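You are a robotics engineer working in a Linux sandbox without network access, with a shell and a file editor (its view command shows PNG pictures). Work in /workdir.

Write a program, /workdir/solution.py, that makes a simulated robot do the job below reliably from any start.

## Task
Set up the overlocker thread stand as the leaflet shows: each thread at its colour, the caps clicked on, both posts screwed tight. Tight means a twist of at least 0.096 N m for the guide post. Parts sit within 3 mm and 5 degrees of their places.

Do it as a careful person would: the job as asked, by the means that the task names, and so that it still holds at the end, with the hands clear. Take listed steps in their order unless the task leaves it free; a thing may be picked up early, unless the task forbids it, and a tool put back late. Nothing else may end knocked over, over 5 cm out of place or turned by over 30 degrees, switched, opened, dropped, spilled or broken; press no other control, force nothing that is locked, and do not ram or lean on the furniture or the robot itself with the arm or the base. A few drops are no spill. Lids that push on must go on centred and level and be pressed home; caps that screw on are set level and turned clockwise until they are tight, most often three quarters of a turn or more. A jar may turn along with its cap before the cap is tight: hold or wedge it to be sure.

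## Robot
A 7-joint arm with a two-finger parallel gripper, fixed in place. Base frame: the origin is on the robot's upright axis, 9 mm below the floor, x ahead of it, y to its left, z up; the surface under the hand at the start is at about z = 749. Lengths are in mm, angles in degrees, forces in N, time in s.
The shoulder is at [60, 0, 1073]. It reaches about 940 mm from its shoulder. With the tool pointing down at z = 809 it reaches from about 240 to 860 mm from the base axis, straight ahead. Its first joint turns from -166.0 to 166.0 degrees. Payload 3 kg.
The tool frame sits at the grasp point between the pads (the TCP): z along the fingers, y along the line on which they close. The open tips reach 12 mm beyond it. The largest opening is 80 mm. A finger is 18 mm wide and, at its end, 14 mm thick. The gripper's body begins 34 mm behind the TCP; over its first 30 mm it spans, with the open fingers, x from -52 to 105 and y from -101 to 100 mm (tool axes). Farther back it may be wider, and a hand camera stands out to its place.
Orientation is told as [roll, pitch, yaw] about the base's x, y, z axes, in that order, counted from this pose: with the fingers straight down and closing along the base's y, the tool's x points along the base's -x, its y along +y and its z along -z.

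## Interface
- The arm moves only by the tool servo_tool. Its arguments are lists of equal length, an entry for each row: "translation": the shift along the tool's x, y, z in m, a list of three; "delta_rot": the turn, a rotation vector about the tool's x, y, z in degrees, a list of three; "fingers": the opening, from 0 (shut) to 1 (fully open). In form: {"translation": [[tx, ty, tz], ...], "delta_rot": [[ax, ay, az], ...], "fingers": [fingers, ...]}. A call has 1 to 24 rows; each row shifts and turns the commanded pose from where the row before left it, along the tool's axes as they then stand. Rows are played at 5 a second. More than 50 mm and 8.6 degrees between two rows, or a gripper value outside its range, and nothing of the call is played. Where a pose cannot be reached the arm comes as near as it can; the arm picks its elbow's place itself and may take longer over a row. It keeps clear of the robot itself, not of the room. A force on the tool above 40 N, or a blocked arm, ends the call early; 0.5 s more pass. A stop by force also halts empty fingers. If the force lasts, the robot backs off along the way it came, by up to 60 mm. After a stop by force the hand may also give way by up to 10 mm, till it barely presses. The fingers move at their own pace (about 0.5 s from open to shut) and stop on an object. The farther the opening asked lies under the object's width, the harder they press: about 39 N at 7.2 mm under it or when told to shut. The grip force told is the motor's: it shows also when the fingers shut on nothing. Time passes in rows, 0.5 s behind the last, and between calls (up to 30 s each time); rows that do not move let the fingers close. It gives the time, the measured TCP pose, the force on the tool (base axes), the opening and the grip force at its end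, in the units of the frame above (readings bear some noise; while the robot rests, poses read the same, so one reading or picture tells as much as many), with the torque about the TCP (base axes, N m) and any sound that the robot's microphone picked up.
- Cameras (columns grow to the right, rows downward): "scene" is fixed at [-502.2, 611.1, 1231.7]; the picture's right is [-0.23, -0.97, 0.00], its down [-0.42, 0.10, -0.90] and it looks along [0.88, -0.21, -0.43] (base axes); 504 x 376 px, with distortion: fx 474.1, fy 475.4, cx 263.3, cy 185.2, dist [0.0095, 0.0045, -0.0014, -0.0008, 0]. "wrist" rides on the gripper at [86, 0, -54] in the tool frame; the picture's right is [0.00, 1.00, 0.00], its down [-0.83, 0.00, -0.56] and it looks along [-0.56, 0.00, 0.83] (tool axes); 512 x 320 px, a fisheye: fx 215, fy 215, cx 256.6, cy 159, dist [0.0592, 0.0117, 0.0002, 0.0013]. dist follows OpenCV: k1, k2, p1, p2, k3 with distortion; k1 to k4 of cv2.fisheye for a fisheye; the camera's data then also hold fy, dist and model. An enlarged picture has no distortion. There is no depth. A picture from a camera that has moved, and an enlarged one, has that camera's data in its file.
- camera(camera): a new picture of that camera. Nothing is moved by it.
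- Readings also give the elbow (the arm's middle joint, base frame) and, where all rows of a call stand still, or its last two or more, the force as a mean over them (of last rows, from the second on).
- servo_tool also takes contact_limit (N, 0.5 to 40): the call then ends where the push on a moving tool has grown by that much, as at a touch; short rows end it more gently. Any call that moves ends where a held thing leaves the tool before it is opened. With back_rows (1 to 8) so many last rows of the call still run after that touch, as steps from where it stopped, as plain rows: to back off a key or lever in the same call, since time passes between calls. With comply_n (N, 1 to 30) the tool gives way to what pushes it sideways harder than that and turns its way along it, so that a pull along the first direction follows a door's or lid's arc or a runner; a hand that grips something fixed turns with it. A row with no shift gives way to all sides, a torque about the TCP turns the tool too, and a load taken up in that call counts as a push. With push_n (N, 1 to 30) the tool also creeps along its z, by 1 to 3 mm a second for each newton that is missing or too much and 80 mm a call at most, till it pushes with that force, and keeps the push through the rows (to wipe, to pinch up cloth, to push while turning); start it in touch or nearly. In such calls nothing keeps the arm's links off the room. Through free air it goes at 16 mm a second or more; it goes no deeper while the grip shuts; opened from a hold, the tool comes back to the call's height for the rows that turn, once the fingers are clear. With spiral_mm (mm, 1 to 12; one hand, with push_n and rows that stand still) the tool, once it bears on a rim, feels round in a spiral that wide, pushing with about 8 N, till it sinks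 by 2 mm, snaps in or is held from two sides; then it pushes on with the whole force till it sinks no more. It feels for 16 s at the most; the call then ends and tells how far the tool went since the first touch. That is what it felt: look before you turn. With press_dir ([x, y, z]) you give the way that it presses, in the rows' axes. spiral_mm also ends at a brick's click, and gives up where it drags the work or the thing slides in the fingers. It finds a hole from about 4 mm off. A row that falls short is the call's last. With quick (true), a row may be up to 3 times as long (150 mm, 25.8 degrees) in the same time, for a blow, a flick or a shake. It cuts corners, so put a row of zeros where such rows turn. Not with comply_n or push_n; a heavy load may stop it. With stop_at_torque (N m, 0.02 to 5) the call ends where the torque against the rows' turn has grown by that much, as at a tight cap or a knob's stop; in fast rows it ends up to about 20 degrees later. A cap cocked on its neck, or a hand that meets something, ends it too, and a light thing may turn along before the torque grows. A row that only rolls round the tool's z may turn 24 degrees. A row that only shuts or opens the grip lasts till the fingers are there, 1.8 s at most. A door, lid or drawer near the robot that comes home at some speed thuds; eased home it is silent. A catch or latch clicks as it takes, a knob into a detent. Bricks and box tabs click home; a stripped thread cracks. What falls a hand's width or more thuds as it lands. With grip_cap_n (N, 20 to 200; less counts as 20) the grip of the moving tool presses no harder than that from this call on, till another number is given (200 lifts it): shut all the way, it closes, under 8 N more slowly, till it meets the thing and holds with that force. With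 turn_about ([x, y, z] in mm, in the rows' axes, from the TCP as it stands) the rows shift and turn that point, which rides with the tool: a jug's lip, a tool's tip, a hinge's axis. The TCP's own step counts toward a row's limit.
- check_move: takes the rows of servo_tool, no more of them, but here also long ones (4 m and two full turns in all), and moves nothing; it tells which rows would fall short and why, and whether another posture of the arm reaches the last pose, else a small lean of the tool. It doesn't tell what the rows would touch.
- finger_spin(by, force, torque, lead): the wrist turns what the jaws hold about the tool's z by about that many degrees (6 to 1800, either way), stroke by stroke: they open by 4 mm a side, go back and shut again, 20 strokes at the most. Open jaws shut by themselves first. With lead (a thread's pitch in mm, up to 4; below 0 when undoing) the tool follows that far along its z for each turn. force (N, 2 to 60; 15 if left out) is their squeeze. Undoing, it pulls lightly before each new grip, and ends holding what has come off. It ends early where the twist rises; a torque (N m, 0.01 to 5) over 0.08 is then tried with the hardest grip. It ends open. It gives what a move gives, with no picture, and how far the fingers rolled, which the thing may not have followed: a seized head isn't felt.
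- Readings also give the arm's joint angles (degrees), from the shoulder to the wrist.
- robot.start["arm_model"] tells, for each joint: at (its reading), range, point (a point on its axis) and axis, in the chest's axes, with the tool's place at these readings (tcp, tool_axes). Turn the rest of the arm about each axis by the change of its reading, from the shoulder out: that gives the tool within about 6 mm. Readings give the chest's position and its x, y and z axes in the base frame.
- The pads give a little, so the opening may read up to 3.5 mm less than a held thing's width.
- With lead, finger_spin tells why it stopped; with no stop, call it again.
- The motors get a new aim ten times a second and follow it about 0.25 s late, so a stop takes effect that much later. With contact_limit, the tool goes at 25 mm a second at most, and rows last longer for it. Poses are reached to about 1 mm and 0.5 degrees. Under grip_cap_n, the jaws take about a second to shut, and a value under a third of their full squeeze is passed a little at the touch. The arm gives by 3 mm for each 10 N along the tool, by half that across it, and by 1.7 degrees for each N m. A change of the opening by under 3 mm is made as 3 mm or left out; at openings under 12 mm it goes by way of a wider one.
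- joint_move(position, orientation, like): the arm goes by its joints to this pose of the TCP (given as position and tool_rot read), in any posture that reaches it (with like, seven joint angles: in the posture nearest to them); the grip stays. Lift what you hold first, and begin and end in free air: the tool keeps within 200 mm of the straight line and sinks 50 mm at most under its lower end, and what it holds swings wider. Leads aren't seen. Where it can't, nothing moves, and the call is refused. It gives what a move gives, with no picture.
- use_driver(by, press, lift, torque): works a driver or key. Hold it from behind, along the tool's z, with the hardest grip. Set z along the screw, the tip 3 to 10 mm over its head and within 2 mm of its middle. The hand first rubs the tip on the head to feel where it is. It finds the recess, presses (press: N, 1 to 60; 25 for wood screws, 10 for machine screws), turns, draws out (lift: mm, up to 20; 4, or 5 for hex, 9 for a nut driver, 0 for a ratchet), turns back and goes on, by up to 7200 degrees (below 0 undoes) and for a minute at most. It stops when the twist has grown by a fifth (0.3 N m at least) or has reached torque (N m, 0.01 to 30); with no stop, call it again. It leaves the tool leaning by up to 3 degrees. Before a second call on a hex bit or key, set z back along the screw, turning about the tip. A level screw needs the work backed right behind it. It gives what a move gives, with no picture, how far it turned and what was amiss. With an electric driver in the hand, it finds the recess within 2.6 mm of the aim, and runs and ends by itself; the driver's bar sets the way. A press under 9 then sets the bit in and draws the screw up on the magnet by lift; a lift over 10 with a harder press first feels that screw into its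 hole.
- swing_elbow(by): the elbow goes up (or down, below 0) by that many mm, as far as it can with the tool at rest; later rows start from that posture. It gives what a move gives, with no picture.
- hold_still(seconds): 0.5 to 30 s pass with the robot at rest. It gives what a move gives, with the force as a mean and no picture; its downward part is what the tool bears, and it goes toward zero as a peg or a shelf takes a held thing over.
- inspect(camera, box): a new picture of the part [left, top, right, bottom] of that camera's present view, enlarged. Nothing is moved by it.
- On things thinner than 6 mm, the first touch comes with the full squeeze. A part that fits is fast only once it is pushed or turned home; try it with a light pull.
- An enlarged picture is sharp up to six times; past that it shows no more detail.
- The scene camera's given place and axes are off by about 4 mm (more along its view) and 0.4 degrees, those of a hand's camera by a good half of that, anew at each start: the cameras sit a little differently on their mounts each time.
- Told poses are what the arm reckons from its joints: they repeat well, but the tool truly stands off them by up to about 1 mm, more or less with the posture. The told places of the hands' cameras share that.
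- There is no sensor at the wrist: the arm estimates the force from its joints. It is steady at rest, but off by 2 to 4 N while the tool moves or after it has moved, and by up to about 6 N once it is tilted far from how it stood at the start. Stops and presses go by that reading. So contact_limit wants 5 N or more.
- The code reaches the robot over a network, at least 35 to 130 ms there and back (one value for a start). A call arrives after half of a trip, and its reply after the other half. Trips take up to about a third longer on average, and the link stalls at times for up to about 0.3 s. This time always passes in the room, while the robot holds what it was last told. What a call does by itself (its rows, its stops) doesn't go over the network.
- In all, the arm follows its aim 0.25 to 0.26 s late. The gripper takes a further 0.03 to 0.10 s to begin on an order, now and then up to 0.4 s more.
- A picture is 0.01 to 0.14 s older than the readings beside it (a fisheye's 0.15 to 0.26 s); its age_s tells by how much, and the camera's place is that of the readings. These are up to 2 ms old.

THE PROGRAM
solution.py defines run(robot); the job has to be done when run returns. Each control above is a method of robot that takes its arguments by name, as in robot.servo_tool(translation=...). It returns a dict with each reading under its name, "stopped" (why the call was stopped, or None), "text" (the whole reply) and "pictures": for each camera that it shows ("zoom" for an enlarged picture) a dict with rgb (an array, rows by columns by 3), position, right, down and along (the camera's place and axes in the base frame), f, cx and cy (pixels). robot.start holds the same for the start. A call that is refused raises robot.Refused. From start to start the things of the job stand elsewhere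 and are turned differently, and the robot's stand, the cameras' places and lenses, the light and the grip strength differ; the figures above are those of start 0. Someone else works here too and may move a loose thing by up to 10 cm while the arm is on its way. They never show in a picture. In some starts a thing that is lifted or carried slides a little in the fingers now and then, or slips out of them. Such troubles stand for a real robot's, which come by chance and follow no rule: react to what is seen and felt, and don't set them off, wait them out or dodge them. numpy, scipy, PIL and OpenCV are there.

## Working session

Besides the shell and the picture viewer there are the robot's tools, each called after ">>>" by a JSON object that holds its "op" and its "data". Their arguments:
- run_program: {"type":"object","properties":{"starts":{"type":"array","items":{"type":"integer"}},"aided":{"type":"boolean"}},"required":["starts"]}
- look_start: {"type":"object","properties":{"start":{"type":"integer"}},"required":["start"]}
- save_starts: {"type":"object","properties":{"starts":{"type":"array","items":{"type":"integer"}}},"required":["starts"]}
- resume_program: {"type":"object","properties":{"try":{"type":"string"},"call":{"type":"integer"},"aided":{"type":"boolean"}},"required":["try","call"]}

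Start 0 reads:
time: 0.0
position: [386.7, 405.2, 1020.5]
tool_rot: [0.0, 0.0, 0.0]
force: [0.0, 0.0, 0.0]
moment: [0.0, 0.0, 0.0]
finger_gap: 80.0
grip_force: 0.1
joint angles: [50.8, -1.3, 0.4, 128.0, 0.0, 53.3, 51.1]
elbow: [107.0, 59.0, 1391.0]
chest position: [-0.1, 0.0, 1073.0]
chest axes: [[1.0, 0.0, 0.0], [0.0, 1.0, 0.0], [0.0, 0.0, 1.0]]
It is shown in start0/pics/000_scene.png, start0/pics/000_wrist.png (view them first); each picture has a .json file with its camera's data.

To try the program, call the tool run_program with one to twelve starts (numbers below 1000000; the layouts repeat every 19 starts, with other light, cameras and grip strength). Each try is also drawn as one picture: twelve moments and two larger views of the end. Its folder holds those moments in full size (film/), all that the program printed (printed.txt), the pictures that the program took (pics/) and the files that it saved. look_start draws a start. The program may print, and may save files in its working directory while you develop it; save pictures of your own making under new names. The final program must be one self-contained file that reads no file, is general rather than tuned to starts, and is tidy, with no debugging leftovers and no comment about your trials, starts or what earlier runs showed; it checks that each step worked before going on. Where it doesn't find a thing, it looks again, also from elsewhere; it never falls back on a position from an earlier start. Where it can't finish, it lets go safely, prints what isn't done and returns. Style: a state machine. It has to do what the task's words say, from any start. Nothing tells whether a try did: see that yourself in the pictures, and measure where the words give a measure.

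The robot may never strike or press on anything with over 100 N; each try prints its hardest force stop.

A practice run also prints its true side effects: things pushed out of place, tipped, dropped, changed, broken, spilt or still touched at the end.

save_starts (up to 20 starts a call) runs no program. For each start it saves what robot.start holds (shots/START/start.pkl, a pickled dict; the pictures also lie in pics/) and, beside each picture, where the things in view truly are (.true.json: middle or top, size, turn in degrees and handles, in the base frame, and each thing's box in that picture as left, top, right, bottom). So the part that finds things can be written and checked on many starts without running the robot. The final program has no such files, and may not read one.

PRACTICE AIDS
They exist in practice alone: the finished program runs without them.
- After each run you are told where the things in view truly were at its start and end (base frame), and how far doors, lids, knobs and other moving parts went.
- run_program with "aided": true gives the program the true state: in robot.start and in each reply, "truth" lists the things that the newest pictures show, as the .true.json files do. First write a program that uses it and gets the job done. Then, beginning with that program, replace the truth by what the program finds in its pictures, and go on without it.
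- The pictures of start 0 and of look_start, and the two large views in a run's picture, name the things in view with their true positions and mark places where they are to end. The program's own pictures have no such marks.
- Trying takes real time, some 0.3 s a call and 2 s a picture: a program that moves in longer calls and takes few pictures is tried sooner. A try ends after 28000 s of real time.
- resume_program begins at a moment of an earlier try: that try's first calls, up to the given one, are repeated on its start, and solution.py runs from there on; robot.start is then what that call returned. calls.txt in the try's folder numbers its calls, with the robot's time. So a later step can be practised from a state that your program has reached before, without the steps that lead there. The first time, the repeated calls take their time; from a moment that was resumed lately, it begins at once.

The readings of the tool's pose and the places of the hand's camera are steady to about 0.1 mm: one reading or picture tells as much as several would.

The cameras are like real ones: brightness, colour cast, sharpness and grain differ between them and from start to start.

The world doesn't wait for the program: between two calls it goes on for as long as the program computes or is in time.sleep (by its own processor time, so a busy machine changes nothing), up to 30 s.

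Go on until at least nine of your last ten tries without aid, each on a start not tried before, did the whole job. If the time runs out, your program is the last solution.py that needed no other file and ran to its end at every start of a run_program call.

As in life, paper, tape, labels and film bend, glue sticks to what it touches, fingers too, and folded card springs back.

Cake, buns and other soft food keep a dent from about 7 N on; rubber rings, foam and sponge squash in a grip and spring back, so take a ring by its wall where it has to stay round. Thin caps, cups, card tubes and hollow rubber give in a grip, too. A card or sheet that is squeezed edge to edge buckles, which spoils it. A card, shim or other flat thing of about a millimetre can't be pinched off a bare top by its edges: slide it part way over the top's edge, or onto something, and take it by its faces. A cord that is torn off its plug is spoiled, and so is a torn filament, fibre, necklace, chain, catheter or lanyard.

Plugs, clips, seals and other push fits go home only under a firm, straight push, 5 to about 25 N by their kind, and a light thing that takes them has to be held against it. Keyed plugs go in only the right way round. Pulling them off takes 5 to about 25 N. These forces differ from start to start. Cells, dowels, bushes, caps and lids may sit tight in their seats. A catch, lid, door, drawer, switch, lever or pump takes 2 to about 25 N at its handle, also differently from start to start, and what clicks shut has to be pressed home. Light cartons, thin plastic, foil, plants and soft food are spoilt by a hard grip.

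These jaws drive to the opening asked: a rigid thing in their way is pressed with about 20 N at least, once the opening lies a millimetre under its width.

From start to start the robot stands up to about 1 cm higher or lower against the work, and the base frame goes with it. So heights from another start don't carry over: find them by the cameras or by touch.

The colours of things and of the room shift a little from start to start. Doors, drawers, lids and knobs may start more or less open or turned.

```bash
cd /workdir; ls -laR . | head -50; cat start0/pics/*.json; nproc; python3 -c "import cv2, scipy, numpy; print(cv2.__version__, scipy.__version__, numpy.__version__)"
```

```text
.:
total 16
drwxr-xr-x  4 agent agent 4096 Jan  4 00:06 .
drwxr-xr-x 22 root  root  4096 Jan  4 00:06 ..
drwxr-xr-x  2 agent agent 4096 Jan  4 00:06 pics
drwxr-xr-x  3 agent agent 4096 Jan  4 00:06 start0

./pics:
total 8
drwxr-xr-x 2 agent agent 4096 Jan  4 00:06 .
drwxr-xr-x 4 agent agent 4096 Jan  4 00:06 ..

./start0:
total 12
drwxr-xr-x 3 agent agent 4096 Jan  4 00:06 .
drwxr-xr-x 4 agent agent 4096 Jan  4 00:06 ..
drwxr-xr-x 2 agent agent 4096 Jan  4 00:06 pics

./start0/pics:
total 572
drwxr-xr-x 2 agent agent   4096 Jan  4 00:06 .
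drwxr-xr-x 3 agent agent   4096 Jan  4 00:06 ..
-rw-r--r-- 1 agent agent    277 Jan  1  1970 000_scene.json
-rw-r--r-- 1 agent agent 294075 Jan  1  1970 000_scene.png
-rw-r--r-- 1 agent agent    265 Jan  1  1970 000_wrist.json
-rw-r--r-- 1 agent agent 272115 Jan  1  1970 000_wrist.png
{"position": [-502.2, 611.1, 1231.7], "right": [-0.2315, -0.9728, 0.0], "down": [-0.4197, 0.0999, -0.9021], "along": [0.8776, -0.2089, -0.4315], "f": 474.1, "cx": 263.3, "cy": 185.2, "fy": 475.4, "dist": [0.0095, 0.0045, -0.0014, -0.0008, 0], "model": "radial", "age_s": 0.088}{"position": [301.3, 405.5, 1074.7], "right": [-0.0001, 1.0, 0.0001], "down": [0.8267, 0.0, 0.5627], "along": [0.5627, 0.0001, -0.8267], "f": 215.0, "cx": 256.6, "cy": 159.0, "fy": 215.0, "dist": [0.0592, 0.0117, 0.0002, 0.0013], "model": "fisheye", "age_s": 0.174}2
4.12.0 1.16.1 2.3.5
```

View /workdir/start0/pics/000_scene.png

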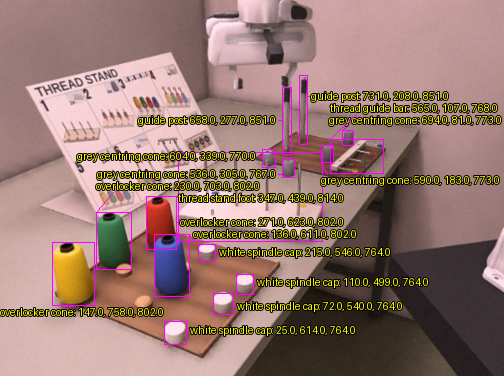

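View /workdir/start0/pics/000_wrist.png

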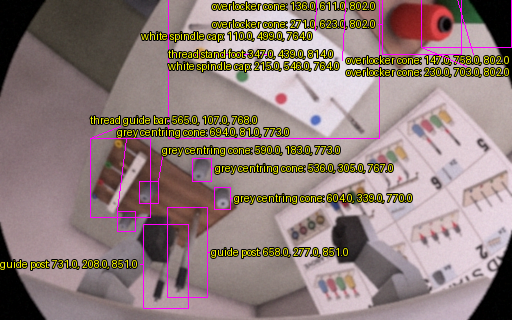

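>>> {"op": "save_starts", "data": {"starts": [0,1,2,3,4,5,6,7,8,9,10,11,12,13,14,15,16,17,18]}}

```text
shots/0: start.pkl, pics/000_scene.true.json, pics/000_wrist.true.json
shots/1: start.pkl, pics/000_scene.true.json, pics/000_wrist.true.json
shots/2: start.pkl, pics/000_scene.true.json, pics/000_wrist.true.json
shots/3: start.pkl, pics/000_scene.true.json, pics/000_wrist.true.json
shots/4: start.pkl, pics/000_scene.true.json, pics/000_wrist.true.json
shots/5: start.pkl, pics/000_scene.true.json, pics/000_wrist.true.json
shots/6: start.pkl, pics/000_scene.true.json, pics/000_wrist.true.json
shots/7: start.pkl, pics/000_scene.true.json, pics/000_wrist.true.json
shots/8: start.pkl, pics/000_scene.true.json, pics/000_wrist.true.json
shots/9: start.pkl, pics/000_scene.true.json, pics/000_wrist.true.json
shots/10: start.pkl, pics/000_scene.true.json, pics/000_wrist.true.json
shots/11: start.pkl, pics/000_scene.true.json, pics/000_wrist.true.json
shots/12: start.pkl, pics/000_scene.true.json, pics/000_wrist.true.json
shots/13: start.pkl, pics/000_scene.true.json, pics/000_wrist.true.json
shots/14: start.pkl, pics/000_scene.true.json, pics/000_wrist.true.json
shots/15: start.pkl, pics/000_scene.true.json, pics/000_wrist.true.json
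shots/16: start.pkl, pics/000_scene.true.json, pics/000_wrist.true.json
shots/17: start.pkl, pics/000_scene.true.json, pics/000_wrist.true.json
shots/18: start.pkl, pics/000_scene.true.json, pics/000_wrist.true.json
```

```bash
cd /workdir; ls -R . | head -60; cat shots/0/pics/*true.json
```

```text
.:
pics
shots
start0

./pics:

./shots:
0
1
10
11
12
13
14
15
16
17
18
2
3
4
5
6
7
8
9

./shots/0:
pics
start.pkl

./shots/0/pics:
000_scene.json
000_scene.png
000_scene.true.json
000_wrist.json
000_wrist.png
000_wrist.true.json

./shots/1:
pics
start.pkl

./shots/1/pics:
000_scene.json
000_scene.png
000_scene.true.json
000_wrist.json
000_wrist.png
000_wrist.true.json

./shots/10:
pics
start.pkl

./shots/10/pics:
000_scene.json
000_scene.png
000_scene.true.json
{"time_s": 0.0, "things": [{"name": "thread stand foot", "centre": [347.0, 439.0, 814.0], "size": [276.0, 124.0, 130.0], "yaw": 59.0, "tilt": 0, "foot_top_z": [749.0, 879.0], "box": [178, 152, 322, 241]}, {"name": "grey centring cone", "centre": [590.0, 183.0, 773.0], "size": [31.0, 30.0, 36.0], "yaw": -163.0, "tilt": 0, "foot_top_z": [755.0, 791.0], "box": [321, 145, 333, 162]}, {"name": "overlocker cone", "centre": [147.0, 758.0, 802.0], "size": [54.0, 53.0, 95.0], "yaw": -178.0, "tilt": 0, "foot_top_z": [755.0, 850.0], "box": [52, 242, 94, 305]}, {"name": "grey centring cone", "centre": [604.0, 339.0, 770.0], "size": [31.0, 30.0, 36.0], "yaw": -129.0, "tilt": 15, "foot_top_z": [748.0, 792.0], "box": [262, 149, 275, 167]}, {"name": "overlocker cone", "centre": [230.0, 703.0, 802.0], "size": [54.0, 53.0, 95.0], "yaw": 110.0, "tilt": 0, "foot_top_z": [755.0, 850.0], "box": [96, 212, 131, 269]}, {"name": "grey centring cone", "centre": [694.0, 81.0, 773.0], "size": [31.0, 30.0, 36.0], "yaw": -68.0, "tilt": 0, "foot_top_z":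 [755.0, 791.0], "box": [342, 130, 353, 145]}, {"name": "overlocker cone", "centre": [271.0, 623.0, 802.0], "size": [54.0, 53.0, 95.0], "yaw": -41.0, "tilt": 0, "foot_top_z": [755.0, 850.0], "box": [146, 196, 176, 249]}, {"name": "grey centring cone", "centre": [536.0, 305.0, 767.0], "size": [31.0, 30.0, 36.0], "yaw": 41.0, "tilt": 0, "foot_top_z": [749.0, 785.0], "box": [282, 159, 294, 177]}, {"name": "overlocker cone", "centre": [136.0, 611.0, 802.0], "size": [54.0, 53.0, 95.0], "yaw": 135.0, "tilt": 0, "foot_top_z": [755.0, 850.0], "box": [154, 234, 189, 296]}, {"name": "thread guide bar", "centre": [565.0, 107.0, 768.0], "size": [216.0, 66.0, 11.0], "yaw": -43.0, "tilt": 0, "foot_top_z": [763.0, 774.0], "box": [330, 139, 383, 173]}, {"name": "white spindle cap", "centre": [25.0, 614.0, 764.0], "size": [28.0, 28.0, 19.0], "yaw": 125.0, "tilt": 0, "foot_top_z": [755.0, 774.0], "box": [164, 321, 186, 344]}, {"name": "white spindle cap", "centre": [72.0, 540.0, 764.0], "size": [28.0, 28.0, 19.0], "yaw": 34.0, "tilt": 0, "foot_top_z": [755.0, 774.0], "box": [213, 293, 233, 314]}, {"name": "white spindle cap", "centre": [110.0, 499.0, 764.0], "size": [28.0, 28.0, 19.0], "yaw": -176.0, "tilt": 0, "foot_top_z": [755.0, 774.0], "box": [236, 274, 253, 294]}, {"name": "white spindle cap", "centre": [215.0, 546.0, 764.0], "size": [28.0, 28.0, 19.0], "yaw": -12.0, "tilt": 0, "foot_top_z": [755.0, 774.0], "box": [198, 244, 215, 260]}, {"name": "guide post", "centre": [658.0, 277.0, 851.0], "size": [18.0, 18.0, 192.0], "yaw": -43.0, "tilt": 0, "foot_top_z": [755.0, 947.0], "box": [282, 87, 291, 154]}, {"name": "guide post", "centre": [731.0, 208.0, 851.0], "size": [18.0, 18.0, 192.0], "yaw": -43.0, "tilt": 0, "foot_top_z": [755.0, 947.0], "box": [299, 75, 307, 144]}]}{"time_s": 0.0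, "things": [{"name": "thread stand foot", "centre": [347.0, 439.0, 814.0], "size": [276.0, 124.0, 130.0], "yaw": 59.0, "tilt": 0, "foot_top_z": [749.0, 879.0], "box": [168, -28, 379, 138]}, {"name": "grey centring cone", "centre": [590.0, 183.0, 773.0], "size": [31.0, 30.0, 36.0], "yaw": -163.0, "tilt": 0, "foot_top_z": [755.0, 791.0], "box": [139, 181, 158, 203]}, {"name": "overlocker cone", "centre": [147.0, 758.0, 802.0], "size": [54.0, 53.0, 95.0], "yaw": -178.0, "tilt": 0, "foot_top_z": [755.0, 850.0], "box": [454, -60, 492, -11]}, {"name": "grey centring cone", "centre": [604.0, 339.0, 770.0], "size": [31.0, 30.0, 36.0], "yaw": -129.0, "tilt": 15, "foot_top_z": [748.0, 792.0], "box": [214, 187, 230, 209]}, {"name": "overlocker cone", "centre": [230.0, 703.0, 802.0], "size": [54.0, 53.0, 95.0], "yaw": 110.0, "tilt": 0, "foot_top_z": [755.0, 850.0], "box": [421, -38, 511, 47]}, {"name": "grey centring cone", "centre": [694.0, 81.0, 773.0], "size": [31.0, 30.0, 36.0], "yaw": -68.0, "tilt": 0, "foot_top_z": [755.0, 791.0], "box": [117, 211, 135, 231]}, {"name": "overlocker cone", "centre": [271.0, 623.0, 802.0], "size": [54.0, 53.0, 95.0], "yaw": -41.0, "tilt": 0, "foot_top_z": [755.0, 850.0], "box": [382, -11, 461, 54]}, {"name": "grey centring cone", "centre": [536.0, 305.0, 767.0], "size": [31.0, 30.0, 36.0], "yaw": 41.0, "tilt": 0, "foot_top_z": [749.0, 785.0], "box": [192, 158, 211, 181]}, {"name": "overlocker cone", "centre": [136.0, 611.0, 802.0], "size": [54.0, 53.0, 95.0], "yaw": 135.0, "tilt": 0, "foot_top_z": [755.0, 850.0], "box": [382, -92, 462, -34]}, {"name": "thread guide bar", "centre": [565.0, 107.0, 768.0], "size": [216.0, 66.0, 11.0], "yaw": -43.0, "tilt": 0, "foot_top_z": [763.0, 774.0], "box": [90, 138, 150, 217]}, {"name": "white spindle cap", "centre":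 [25.0, 614.0, 764.0], "size": [28.0, 28.0, 19.0], "yaw": 125.0, "tilt": 0, "foot_top_z": [755.0, 774.0]}, {"name": "white spindle cap", "centre": [72.0, 540.0, 764.0], "size": [28.0, 28.0, 19.0], "yaw": 34.0, "tilt": 0, "foot_top_z": [755.0, 774.0]}, {"name": "white spindle cap", "centre": [110.0, 499.0, 764.0], "size": [28.0, 28.0, 19.0], "yaw": -176.0, "tilt": 0, "foot_top_z": [755.0, 774.0], "box": [319, -105, 341, -95]}, {"name": "white spindle cap", "centre": [215.0, 546.0, 764.0], "size": [28.0, 28.0, 19.0], "yaw": -12.0, "tilt": 0, "foot_top_z": [755.0, 774.0], "box": [346, -44, 379, -14]}, {"name": "guide post", "centre": [658.0, 277.0, 851.0], "size": [18.0, 18.0, 192.0], "yaw": -43.0, "tilt": 0, "foot_top_z": [755.0, 947.0], "box": [167, 207, 207, 297]}, {"name": "guide post", "centre": [731.0, 208.0, 851.0], "size": [18.0, 18.0, 192.0], "yaw": -43.0, "tilt": 0, "foot_top_z": [755.0, 947.0], "box": [143, 224, 188, 308]}]}
```

```bash
cd /workdir; cat > mont.py <<'E'
import cv2,sys,numpy as np
def mont(files,out,cols,scale=1,label=True):
    ims=[]
    for f in files:
        im=cv2.imread(f) if isinstance(f,str) else f
        if scale!=1: im=cv2.resize(im,None,fx=scale,fy=scale,interpolation=cv2.INTER_CUBIC if scale>1 else cv2.INTER_AREA)
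        if label and isinstance(f,str): cv2.putText(im,f[-30:],(3,12),0,0.4,(0,255,255),1)
        ims.append(im)
    h=max(i.shape[0] for i in ims);w=max(i.shape[1] for i in ims)
    rows=(len(ims)+cols-1)//cols
    M=np.zeros((rows*h,cols*w,3),np.uint8)
    for k,i in enumerate(ims): M[k//cols*h:k//cols*h+i.shape[0],k%cols*w:k%cols*w+i.shape[1]]=i
    cv2.imwrite(out,M)
if __name__=='__main__':
    mont(sys.argv[4:],sys.argv[1],int(sys.argv[2]),float(sys.argv[3]))
E
python3 mont.py pics/m1.png 3 1 shots/{0,1,2,3,4,5,6,7,8}/pics/000_scene.png
python3 mont.py pics/m2.png 4 1 shots/{9,10,11,12,13,14,15,16,17,18}/pics/000_scene.png
python3 - <<'E'
import pickle
d=pickle.load(open('shots/0/start.pkl','rb'))
for k,v in d.items():
    if k=='pictures':
        for c,p in v.items(): print(c,{a:(b if a!='rgb' else b.shape) for a,b in p.items()})
    else: print(k,v)
for s in range(19):
    d=pickle.load(open(f'shots/{s}/start.pkl','rb'))
    print(s,d['position'],d['tool_rot'],d['pictures']['scene']['position'],d['pictures']['scene']['along'],d['pictures']['scene']['f'],d['pictures']['wrist']['f'],d.get('joint angles'))
E
```

```text
stopped None
text time: 0.0
position: [386.7, 405.2, 1020.5]
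tool_rot: [0.0, 0.0, 0.0]
force: [0.0, 0.0, 0.0]
moment: [0.0, 0.0, 0.0]
finger_gap: 80.0
grip_force: 0.1
joint angles: [50.8, -1.3, 0.4, 128.0, 0.0, 53.3, 51.1]
elbow: [107.0, 59.0, 1391.0]
chest position: [-0.1, 0.0, 1073.0]
chest axes: [[1.0, 0.0, 0.0], [0.0, 1.0, 0.0], [0.0, 0.0, 1.0]]
time 0.0
position [386.7, 405.2, 1020.5]
tool_rot [0.0, 0.0, 0.0]
force [0.0, 0.0, 0.0]
moment [0.0, 0.0, 0.0]
finger_gap 80.0
grip_force 0.1
joint angles [50.8, -1.3, 0.4, 128.0, 0.0, 53.3, 51.1]
elbow [107.0, 59.0, 1391.0]
chest position [-0.1, 0.0, 1073.0]
chest axes [[1.0, 0.0, 0.0], [0.0, 1.0, 0.0], [0.0, 0.0, 1.0]]
scene {'position': array([-502.2,  611.1, 1231.7]), 'right': array([-0.2315, -0.9728,  0.    ]), 'down': array([-0.4197,  0.0999, -0.9021]), 'along': array([ 0.8776, -0.2089, -0.4315]), 'f': 474.1, 'cx': 263.3, 'cy': 185.2, 'fy': 475.4, 'dist': array([ 0.0095,  0.0045, -0.0014, -0.0008,  0.    ]), 'model': 'radial', 'age_s': 0.088, 'rgb': (376, 504, 3)}
wrist {'position': array([ 301.3,  405.5, 1074.7]), 'right': array([-1.e-04,  1.e+00,  1.e-04]), 'down': array([0.8267, 0.    , 0.5627]), 'along': array([ 5.627e-01,  1.000e-04, -8.267e-01]), 'f': 215.0, 'cx': 256.6, 'cy': 159.0, 'fy': 215.0, 'dist': array([0.0592, 0.0117, 0.0002, 0.0013]), 'model': 'fisheye', 'age_s': 0.174, 'rgb': (320, 512, 3)}
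arm_model {'at': [50.77, -1.33, 0.36, 128.02, 0.01, 53.29, 51.14], 'range': [[-164.0, 164.0], [-99.0, 99.0], [-164.0, 164.0], [6.0, 174.0], [-164.0, 164.0], [-33.0, 179.0], [-209.0, 119.0]], 'point': [[60.0, 0.0, 0.0], [60.0, 0.0, 0.0], [55.4, -5.7, 315.9], [107.1, 58.5, 317.8], [331.3, 336.6, 154.6], [331.3, 336.6, 154.6], [386.6, 405.2, 47.6]], 'axis': [[0.0, 0.0, 1.0], [-0.7746, 0.6324, 0.0], [-0.0147, -0.018, 0.9997], [-0.7786, 0.6275, -0.0001], [0.5033, 0.6243, -0.5975], [-0.7785, 0.6276, 0.0001], [0.0002, 0.0003, -1.0]], 'slides': [False, False, False, False, False, False, False], 'tcp': [386.6, 405.2, -52.4], 'tool_axes': [[-1.0, 0.0003, -0.0002], [0.0003, 1.0, 0.0003], [0.0002, 0.0003, -1.0]]}
0 [386.7, 405.2, 1020.5] [0.0, 0.0, 0.0] [-502.2  611.1 1231.7] [ 0.8776 -0.2089 -0.4315] 474.1 215.0 [50.8, -1.3, 0.4, 128.0, 0.0, 53.3, 51.1]
1 [432.1, 86.7, 1012.2] [0.0, 0.0, 0.0] [-667.3  532.8 1055.2] [ 0.9714 -0.0949 -0.2177] 480.6 215.0 [12.1, -24.7, 1.0, 153.4, 0.5, 51.3, 12.7]
2 [416.1, 79.3, 1040.0] [-0.1, 0.0, -0.1] [-646.7  992.7 1419.1] [ 0.8044 -0.4058 -0.4338] 518.2 215.0 [12.3, -30.7, 0.3, 153.6, 0.1, 57.1, 12.6]
3 [451.3, 76.4, 1059.8] [0.0, 0.0, 0.0] [-414.7  813.6 1284.7] [ 0.7846 -0.4026 -0.4716] 468.4 215.0 [9.6, -25.4, 1.3, 146.3, 0.6, 59.1, 10.5]
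4 [358.1, 430.3, 1052.4] [0.0, 0.0, 0.0] [-479.1  824.5 1234.7] [ 0.798  -0.4202 -0.4319] 480.3 215.0 [55.2, -3.0, 0.1, 125.0, 0.0, 58.0, 55.3]
5 [468.4, 5.5, 1090.0] [0.0, 0.0, 0.0] [-502.1  615.  1067.9] [ 0.9341 -0.2796 -0.2219] 441.7 215.0 [0.2, -25.3, 0.5, 141.7, 0.2, 63.6, 0.6]
6 [483.4, -44.1, 1047.5] [0.0, -0.1, 0.0] [ 513.9  848.5 1211.4] [ 0.1697 -0.9081 -0.3828] 513.4 215.0 [-4.8, -19.6, -1.1, 143.2, -0.4, 56.3, -5.6]
7 [363.9, -111.5, 1052.7] [0.0, 0.0, -0.1] [-505.5  454.1 1293.5] [ 0.9075 -0.0751 -0.4132] 499.6 215.0 [-11.7, -40.8, -8.1, 158.3, -5.9, 62.3, -15.0]
8 [355.6, 432.3, 1065.9] [0.0, 0.0, 0.0] [-322.5  867.4 1112. ] [ 0.8388 -0.4334 -0.3296] 514.3 215.0 [55.2, -3.7, 0.4, 123.7, 0.0, 60.0, 55.6]
9 [392.9, 118.9, 1095.0] [0.0, 0.0, 0.0] [-731.3 1150.3 1392.2] [ 0.7851 -0.5402 -0.3031] 518.2 215.0 [19.2, -36.2, 0.4, 149.3, 0.2, 66.9, 19.4]
10 [458.7, -177.7, 1066.8] [-0.1, 0.1, 0.2] [-184.7  916.2 1170.3] [ 0.7201 -0.6122 -0.3265] 446.1 215.0 [-2.0, -20.1, -20.7, 139.3, -8.2, 59.9, -17.6]
11 [387.8, 135.1, 1070.8] [0.0, 0.0, 0.0] [-583.8  587.1 1202.7] [ 0.9074 -0.1493 -0.3929] 490.5 215.0 [26.0, -34.9, -3.3, 152.0, -2.2, 62.9, 24.2]
12 [135.8, 512.2, 1106.6] [0.0, 0.0, 0.0] [-540.5  550.  1112.7] [ 0.9443 -0.1249 -0.3045] 488.0 215.0 [78.3, -6.6, 3.2, 120.9, 0.4, 65.7, 81.3]
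13 [372.9, 350.9, 1012.2] [0.0, 0.0, 0.1] [-629.8  781.4 1107.7] [ 0.9241 -0.2538 -0.2856] 511.1 215.0 [48.0, -8.9, 0.3, 138.1, 0.0, 50.8, 48.1]
14 [364.4, 425.1, 1025.0] [0.0, 0.0, 0.0] [  -5.7  942.  1051.4] [ 0.6066 -0.7571 -0.2427] 504.9 215.0 [54.0, -1.3, 0.4, 127.2, 0.0, 54.0, 54.4]
15 [172.9, 345.2, 1072.2] [0.0, 0.0, 0.0] [-473.6  754.9 1327.6] [ 0.7876 -0.3229 -0.5248] 441.1 215.0 [71.1, -33.2, 0.8, 150.5, 0.4, 62.6, 71.5]
16 [207.9, 335.8, 1036.7] [0.0, 0.0, 0.0] [-812.1  741.5 1188.2] [ 0.9385 -0.2384 -0.2499] 518.2 215.0 [64.9, -30.0, 1.3, 153.6, 0.8, 56.3, 65.6]
17 [364.9, 123.5, 1070.9] [0.1, 0.1, -0.1] [-542.2  484.5 1140.6] [ 0.9607 -0.0465 -0.2735] 416.5 215.0 [57.1, -47.1, -31.4, 154.5, -24.0, 69.8, 43.3]
18 [405.8, -11.3, 1073.2] [0.0, 0.1, 0.0] [-148.5  805.6 1256.7] [ 0.6672 -0.6011 -0.4399] 445.8 215.0 [-0.5, -36.6, -1.3, 152.8, -0.9, 63.9, -1.1]
```

View /workdir/pics/m1.png

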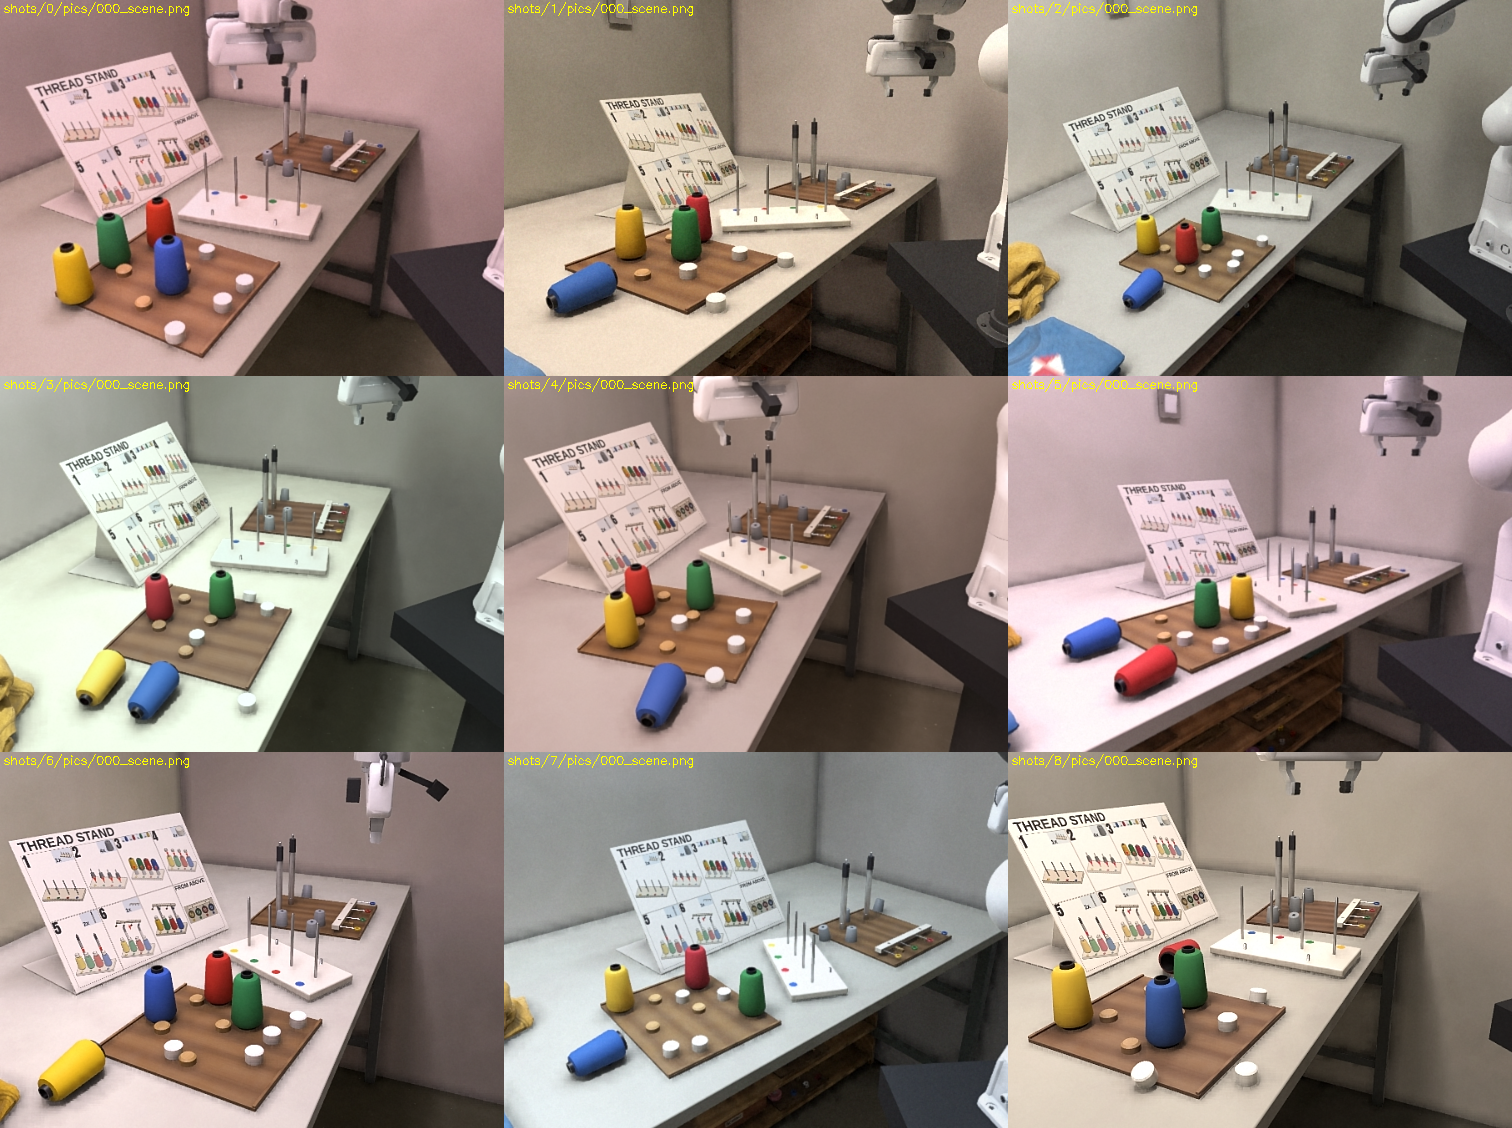

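View /workdir/pics/m2.png

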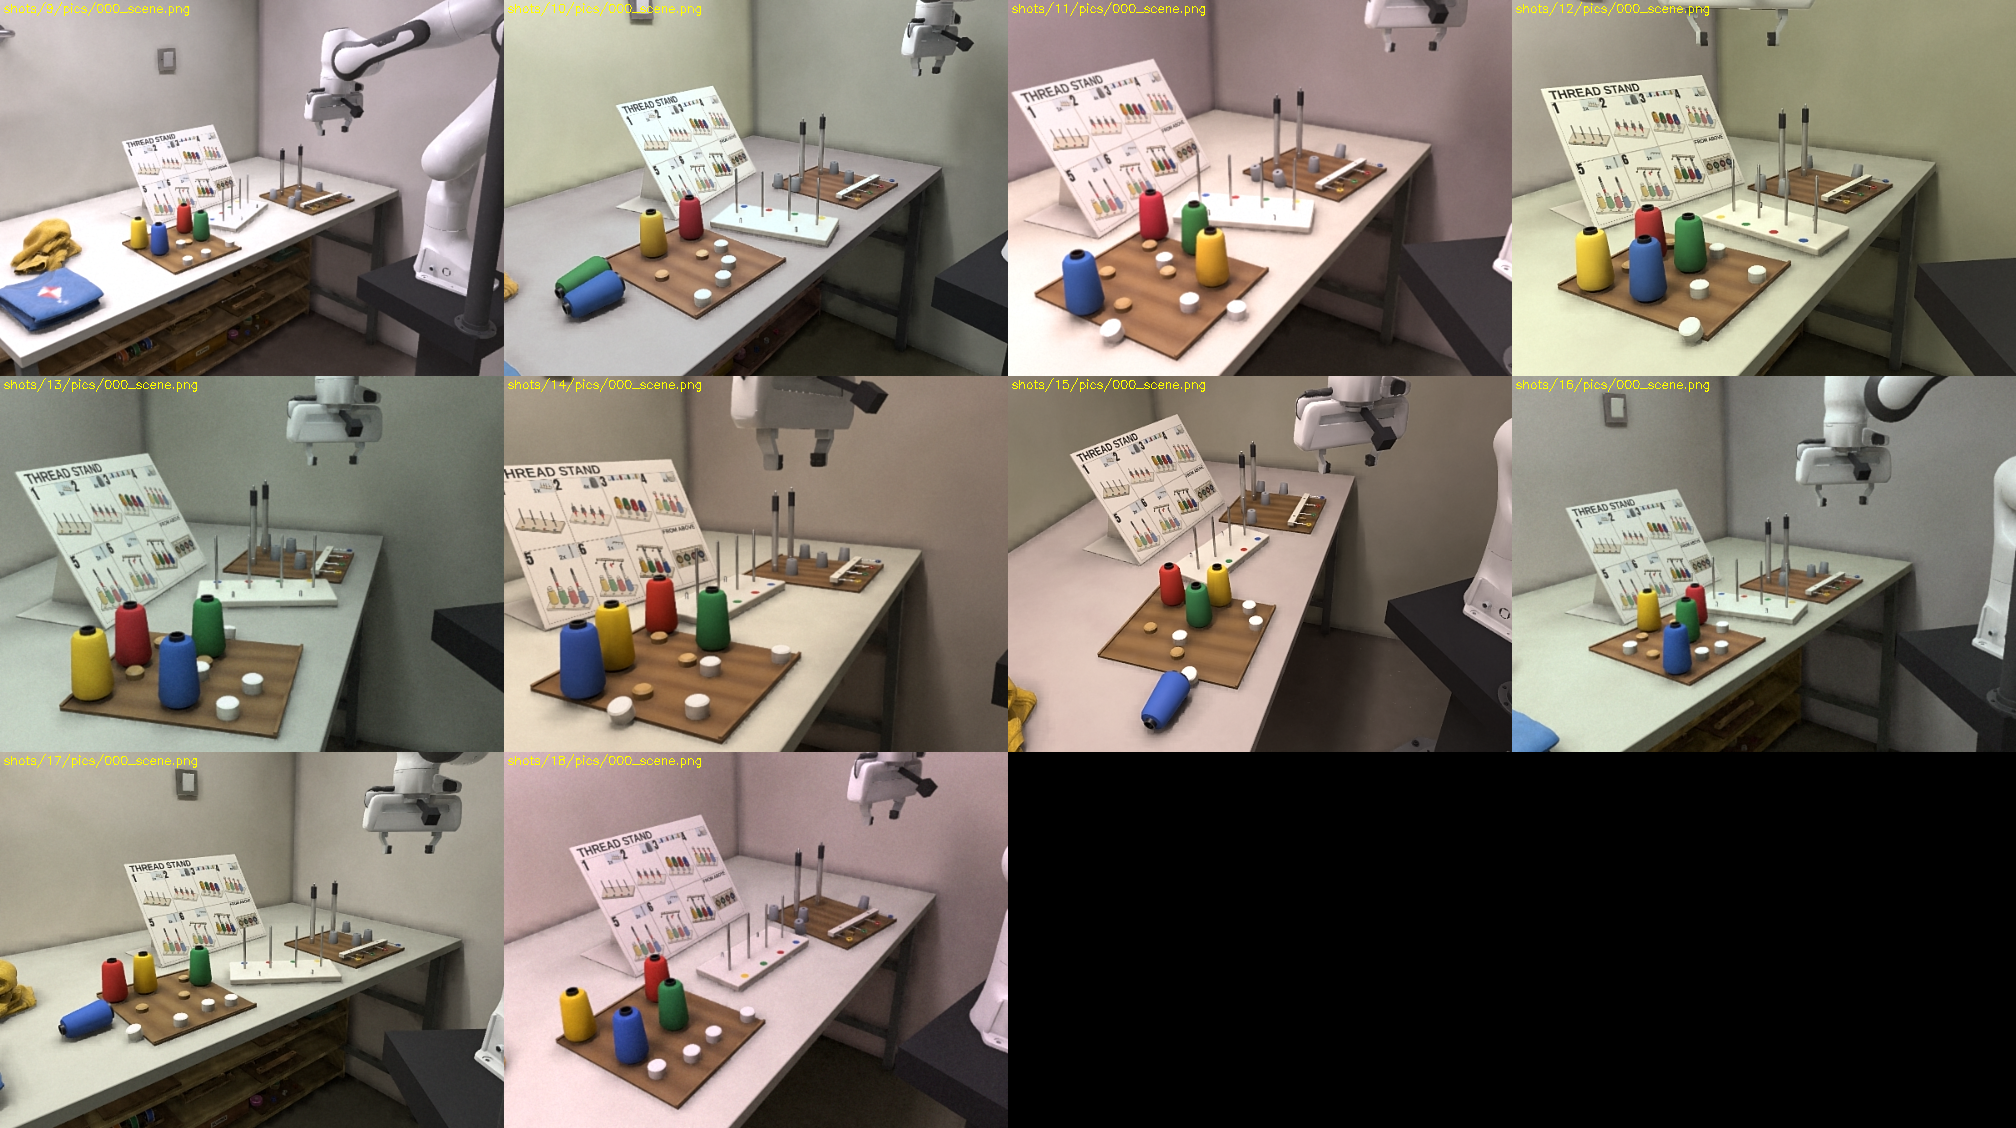

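```bash
cd /workdir; python3 - <<'E'
import json
for s in range(19):
    t=json.load(open(f'shots/{s}/pics/000_scene.true.json'))['things']
    print('==',s,len(t))
    for nm,sh in [('thread stand foot','F'),('thread guide bar','B'),('guide post','P'),('grey centring cone','G'),('overlocker cone','O'),('white spindle cap','C')]:
        print('  ',sh,' '.join(f"({x['centre'][0]:.0f},{x['centre'][1]:.0f},{x['centre'][2]:.0f}"+(f" y{x['yaw']:.0f}" if sh in 'FB' or x['tilt'] else '')+(f" T{x['tilt']}" if x['tilt'] else '')+')' for x in t if x['name']==nm),end='' if sh in 'FB' else '\n')
    print('   ',{(x['name'][:9],tuple(int(v) for v in x['size'])) for x in t})
E
cat > solution.py <<'E'
import numpy as np
def run(robot):
    for box in [[20,45,130,140],[110,45,220,140],[50,120,160,220],[130,100,240,200],[170,140,330,250],[250,60,390,190],[320,125,390,180],[150,270,260,355]]:
        r=robot.inspect(camera='scene',box=box)
        print(r['text'], r['pictures']['zoom']['rgb'].shape, {k:v for k,v in r['pictures']['zoom'].items() if k!='rgb'})
    for box in [[270,80,512,320],[200,0,380,140],[85,130,245,260]]:
        r=robot.inspect(camera='wrist',box=box)
        print(r['text'], r['pictures']['zoom']['rgb'].shape, {k:v for k,v in r['pictures']['zoom'].items() if k!='rgb'})
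    print(r.keys()); print(r.get('truth'))
E
```

```text
== 0 16
   F (347,439,814 y59)   B (565,107,768 y-43)   P (658,277,851) (731,208,851)
   G (590,183,773) (604,339,770 y-129 T15) (694,81,773) (536,305,767)
   O (147,758,802) (230,703,802) (271,623,802) (136,611,802)
   C (25,614,764) (72,540,764) (110,499,764) (215,546,764)
    {('overlocke', (54, 53, 95)), ('grey cent', (31, 30, 36)), ('thread st', (276, 124, 130)), ('guide pos', (18, 18, 192)), ('white spi', (28, 28, 19)), ('thread gu', (216, 66, 11))}
== 1 16
   F (346,393,796 y92)   B (533,149,751 y-42)   P (622,322,833) (696,255,833)
   G (582,199,755) (682,306,755) (663,165,755) (719,221,755)
   O (150,689,785) (134,592,785) (225,574,785) (-11,731,755 y28 T94)
   C (-47,540,741) (54,584,747) (123,499,747) (100,421,741)
    {('overlocke', (54, 53, 95)), ('grey cent', (31, 30, 36)), ('thread st', (276, 124, 130)), ('guide pos', (18, 18, 192)), ('white spi', (28, 28, 19)), ('thread gu', (216, 66, 11))}
== 2 16
   F (506,432,802 y53)   B (619,132,757 y-56)   P (745,279,839) (802,197,839)
   G (742,330,761) (697,219,761) (646,262,761) (765,220,761)
   O (415,775,791) (383,626,791) (336,706,791) (250,832,761 y37 T94)
   C (264,689,753) (252,625,753) (287,599,753) (319,520,753)
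    {('overlocke', (54, 53, 95)), ('grey cent', (31, 30, 36)), ('thread st', (276, 124, 130)), ('guide pos', (18, 18, 192)), ('white spi', (28, 28, 19)), ('thread gu', (216, 66, 11))}
== 3 16
   F (479,330,802 y53)   B (597,67,757 y-42)   P (684,240,839) (759,174,839)
   G (631,255,761) (661,181,761) (812,105,758 y20 T13) (740,224,761)
   O (211,783,762 y32 T94) (313,529,791) (359,643,791) (145,716,761 y48 T94)
   C (69,590,747) (251,605,753) (273,448,753) (334,459,752 y121 T24)
    {('overlocke', (54, 53, 95)), ('grey cent', (31, 30, 36)), ('thread st', (276, 124, 130)), ('guide pos', (18, 18, 192)), ('white spi', (28, 28, 19)), ('thread gu', (216, 66, 11))}
== 4 16
   F (400,393,815 y17)   B (521,124,769 y-48)   P (628,286,852) (694,211,852)
   G (547,324,771 y-54 T15) (595,154,774) (713,151,774) (612,350,774)
   O (236,729,803) (287,572,803) (324,676,803) (58,717,774 y-128 T94)
   C (70,629,763 y149 T17) (130,567,765) (237,630,765) (204,520,765)
    {('overlocke', (54, 53, 95)), ('grey cent', (31, 30, 36)), ('thread st', (276, 124, 130)), ('guide pos', (18, 18, 192)), ('white spi', (28, 28, 19)), ('thread gu', (216, 66, 11))}
== 5 16
   F (480,293,808 y9)   B (541,6,763 y-60)   P (679,142,845) (728,55,845)
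   G (722,117,767) (726,-23,767) (642,198,767) (774,11,767)
   O (356,425,797) (333,501,797) (128,623,767 y38 T94) (280,709,768 y26 T94)
   C (255,552,759) (208,497,759) (249,431,759) (293,402,759)
    {('overlocke', (54, 53, 95)), ('grey cent', (31, 30, 36)), ('thread st', (276, 124, 130)), ('guide pos', (18, 18, 192)), ('white spi', (28, 28, 19)), ('thread gu', (216, 66, 11))}
== 6 16
   F (645,-99,811 y142)   B (503,-399,765 y-101)   P (696,-386,848) (677,-484,848)
   G (641,-561,767 y48 T14) (679,-325,770) (601,-279,767 y35 T12) (588,-343,770)
   O (876,323,769 y146 T94) (669,135,799) (734,68,799) (815,144,799)
   C (759,239,761) (638,229,761) (621,173,761) (586,120,761)
    {('overlocke', (54, 53, 95)), ('grey cent', (31, 30, 36)), ('thread st', (276, 124, 130)), ('guide pos', (18, 18, 192)), ('white spi', (28, 28, 19)), ('thread gu', (216, 66, 11))}
== 7 16
   F (513,303,813 y-171)   B (595,12,768 y-53)   P (716,164,850) (775,84,850)
   G (769,146,772) (842,29,769 y97 T14) (659,225,770 y-64 T15) (640,157,772)
   O (364,684,802) (328,426,802) (441,537,802) (197,692,772 y-139 T94)
   C (210,570,764) (221,522,764) (383,564,764) (385,480,764)
    {('overlocke', (54, 53, 95)), ('grey cent', (31, 30, 36)), ('thread st', (276, 124, 130)), ('guide pos', (18, 18, 192)), ('white spi', (28, 28, 19)), ('thread gu', (216, 66, 11))}
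== 8 16
   F (510,401,799 y37)   B (630,133,753 y-48)   P (735,296,836) (803,222,836)
   G (749,241,758) (699,330,758) (813,163,758) (634,309,756 y27 T21)
   O (397,812,787) (381,642,787) (548,602,757 y-139 T94) (290,709,787)
   C (215,757,748 y142 T25) (167,646,743) (286,619,749) (349,540,747 y-25 T16)
    {('overlocke', (54, 53, 95)), ('grey cent', (31, 30, 36)), ('thread st', (276, 124, 130)), ('guide pos', (18, 18, 192)), ('white spi', (28, 28, 19)), ('thread gu', (216, 66, 11))}
== 9 16
   F (714,258,814 y123)   B (626,-78,768 y-82)   P (805,-3,851) (819,-102,851)
   G (727,-22,773) (793,46,773) (679,45,773) (765,-160,773)
   O (644,644,802) (593,464,802) (679,478,802) (570,612,802)
   C (463,576,764) (576,543,764) (478,511,764) (504,415,764)
    {('overlocke', (54, 53, 95)), ('grey cent', (31, 30, 36)), ('thread st', (276, 124, 130)), ('guide pos', (18, 18, 192)), ('white spi', (28, 28, 19)), ('thread gu', (216, 66, 11))}
== 10 16
   F (527,288,802 y28)   B (523,-47,756 y-81)   P (699,33,839) (716,-66,839)
   G (721,104,761) (607,-72,761) (698,-109,761) (665,90,761)
   O (574,568,790) (540,720,760 y22 T94) (594,470,790) (480,724,760 y-173 T94)
   C (367,586,752) (395,526,752) (435,486,752) (499,458,752)
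    {('overlocke', (54, 53, 95)), ('grey cent', (31, 30, 36)), ('thread st', (276, 124, 130)), ('guide pos', (18, 18, 192)), ('white spi', (28, 28, 19)), ('thread gu', (216, 66, 11))}
== 11 16
   F (328,488,808 y72)   B (465,218,762 y-47)   P (568,382,845) (637,309,845)
   G (467,394,765 y132 T19) (512,442,764 y-159 T15) (537,292,767) (633,194,764 y132 T16)
   O (90,570,796) (191,593,796) (254,669,796) (50,758,796)
   C (-17,712,756 y117 T18) (26,607,758) (4,540,752) (150,647,758)
    {('overlocke', (54, 53, 95)), ('grey cent', (31, 30, 36)), ('thread st', (276, 124, 130)), ('guide pos', (18, 18, 192)), ('white spi', (28, 28, 19)), ('thread gu', (216, 66, 11))}
== 12 16
   F (355,435,801 y-133)   B (528,212,755 y-45)   P (625,380,838) (696,309,838)
   G (551,385,760) (597,436,760) (798,279,754) (673,168,757 y42 T14)
   O (151,733,789) (192,593,789) (240,661,789) (111,651,789)
   C (7,587,750 y-97 T24) (108,578,751) (141,489,751) (235,549,751)
    {('overlocke', (54, 53, 95)), ('grey cent', (31, 30, 36)), ('thread st', (276, 124, 130)), ('guide pos', (18, 18, 192)), ('white spi', (28, 28, 19)), ('thread gu', (216, 66, 11))}
== 13 16
   F (308,515,808 y78)   B (465,301,762 y-32)   P (522,486,845) (607,433,845)
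   G (466,384,767) (610,361,767) (547,421,767) (692,407,763 y-106 T12)
   O (-5,837,796) (72,672,796) (72,783,796) (-53,730,796)
   C (-96,675,758) (-47,632,758) (4,695,758) (130,630,756 y54 T17)
    {('overlocke', (54, 53, 95)), ('grey cent', (31, 30, 36)), ('thread st', (276, 124, 130)), ('guide pos', (18, 18, 192)), ('white spi', (28, 28, 19)), ('thread gu', (216, 66, 11))}
== 14 16
   F (663,240,797 y-80)   B (551,-85,752 y-75)   P (720,11,834) (745,-86,834)
   G (674,6,756) (659,-101,756) (747,-152,756) (653,-198,753 y-25 T13)
   O (572,559,786) (515,425,786) (626,434,786) (539,629,786)
   C (458,631,746 y77 T20) (394,573,748) (457,489,748) (407,397,748)
    {('overlocke', (54, 53, 95)), ('grey cent', (31, 30, 36)), ('thread st', (276, 124, 130)), ('guide pos', (18, 18, 192)), ('white spi', (28, 28, 19)), ('thread gu', (216, 66, 11))}
== 15 16
   F (487,503,806 y-53)   B (622,191,761 y-39)   P (701,368,843) (779,306,843)
   G (841,259,764 y-13 T22) (635,366,765) (739,282,765) (799,193,762 y-36 T12)
   O (291,566,795) (241,623,795) (333,658,795) (48,729,766 y-131 T94)
   C (96,678,756 y136 T24) (199,673,757) (184,521,757) (238,516,757)
    {('overlocke', (54, 53, 95)), ('grey cent', (31, 30, 36)), ('thread st', (276, 124, 130)), ('guide pos', (18, 18, 192)), ('white spi', (28, 28, 19)), ('thread gu', (216, 66, 11))}
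== 16 16
   F (396,506,805 y55)   B (494,241,760 y-46)   P (595,406,842) (664,334,842)
   G (564,369,764) (715,321,764) (628,265,764) (661,212,761 y25 T12)
   O (312,749,794) (229,672,794) (325,644,794) (89,703,794)
   C (200,789,756) (132,653,756) (153,611,756) (262,592,756)
    {('overlocke', (54, 53, 95)), ('grey cent', (31, 30, 36)), ('thread st', (276, 124, 130)), ('guide pos', (18, 18, 192)), ('white spi', (28, 28, 19)), ('thread gu', (216, 66, 11))}
== 17 16
   F (460,383,808 y92)   B (595,112,763 y-52)   P (711,267,845) (773,189,845)
   G (688,130,767) (861,121,761) (734,82,767) (715,199,767)
   O (356,710,797) (396,589,797) (314,767,797) (190,785,767 y46 T94)
   C (158,688,756 y-162 T14) (194,608,759) (258,560,759) (280,513,759)
    {('overlocke', (54, 53, 95)), ('grey cent', (31, 30, 36)), ('thread st', (276, 124, 130)), ('guide pos', (18, 18, 192)), ('white spi', (28, 28, 19)), ('thread gu', (216, 66, 11))}
== 18 16
   F (560,206,813 y-78)   B (490,-105,768 y-86)   P (673,-41,850) (681,-141,850)
   G (631,-25,772) (587,33,770 y160 T16) (699,23,772) (582,-232,769 y105 T14)
   O (543,624,802) (461,486,802) (557,463,802) (432,582,802)
   C (371,571,764) (365,511,764) (381,455,764) (387,374,764)
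    {('overlocke', (54, 53, 95)), ('grey cent', (31, 30, 36)), ('thread st', (276, 124, 130)), ('guide pos', (18, 18, 192)), ('white spi', (28, 28, 19)), ('thread gu', (216, 66, 11))}
```

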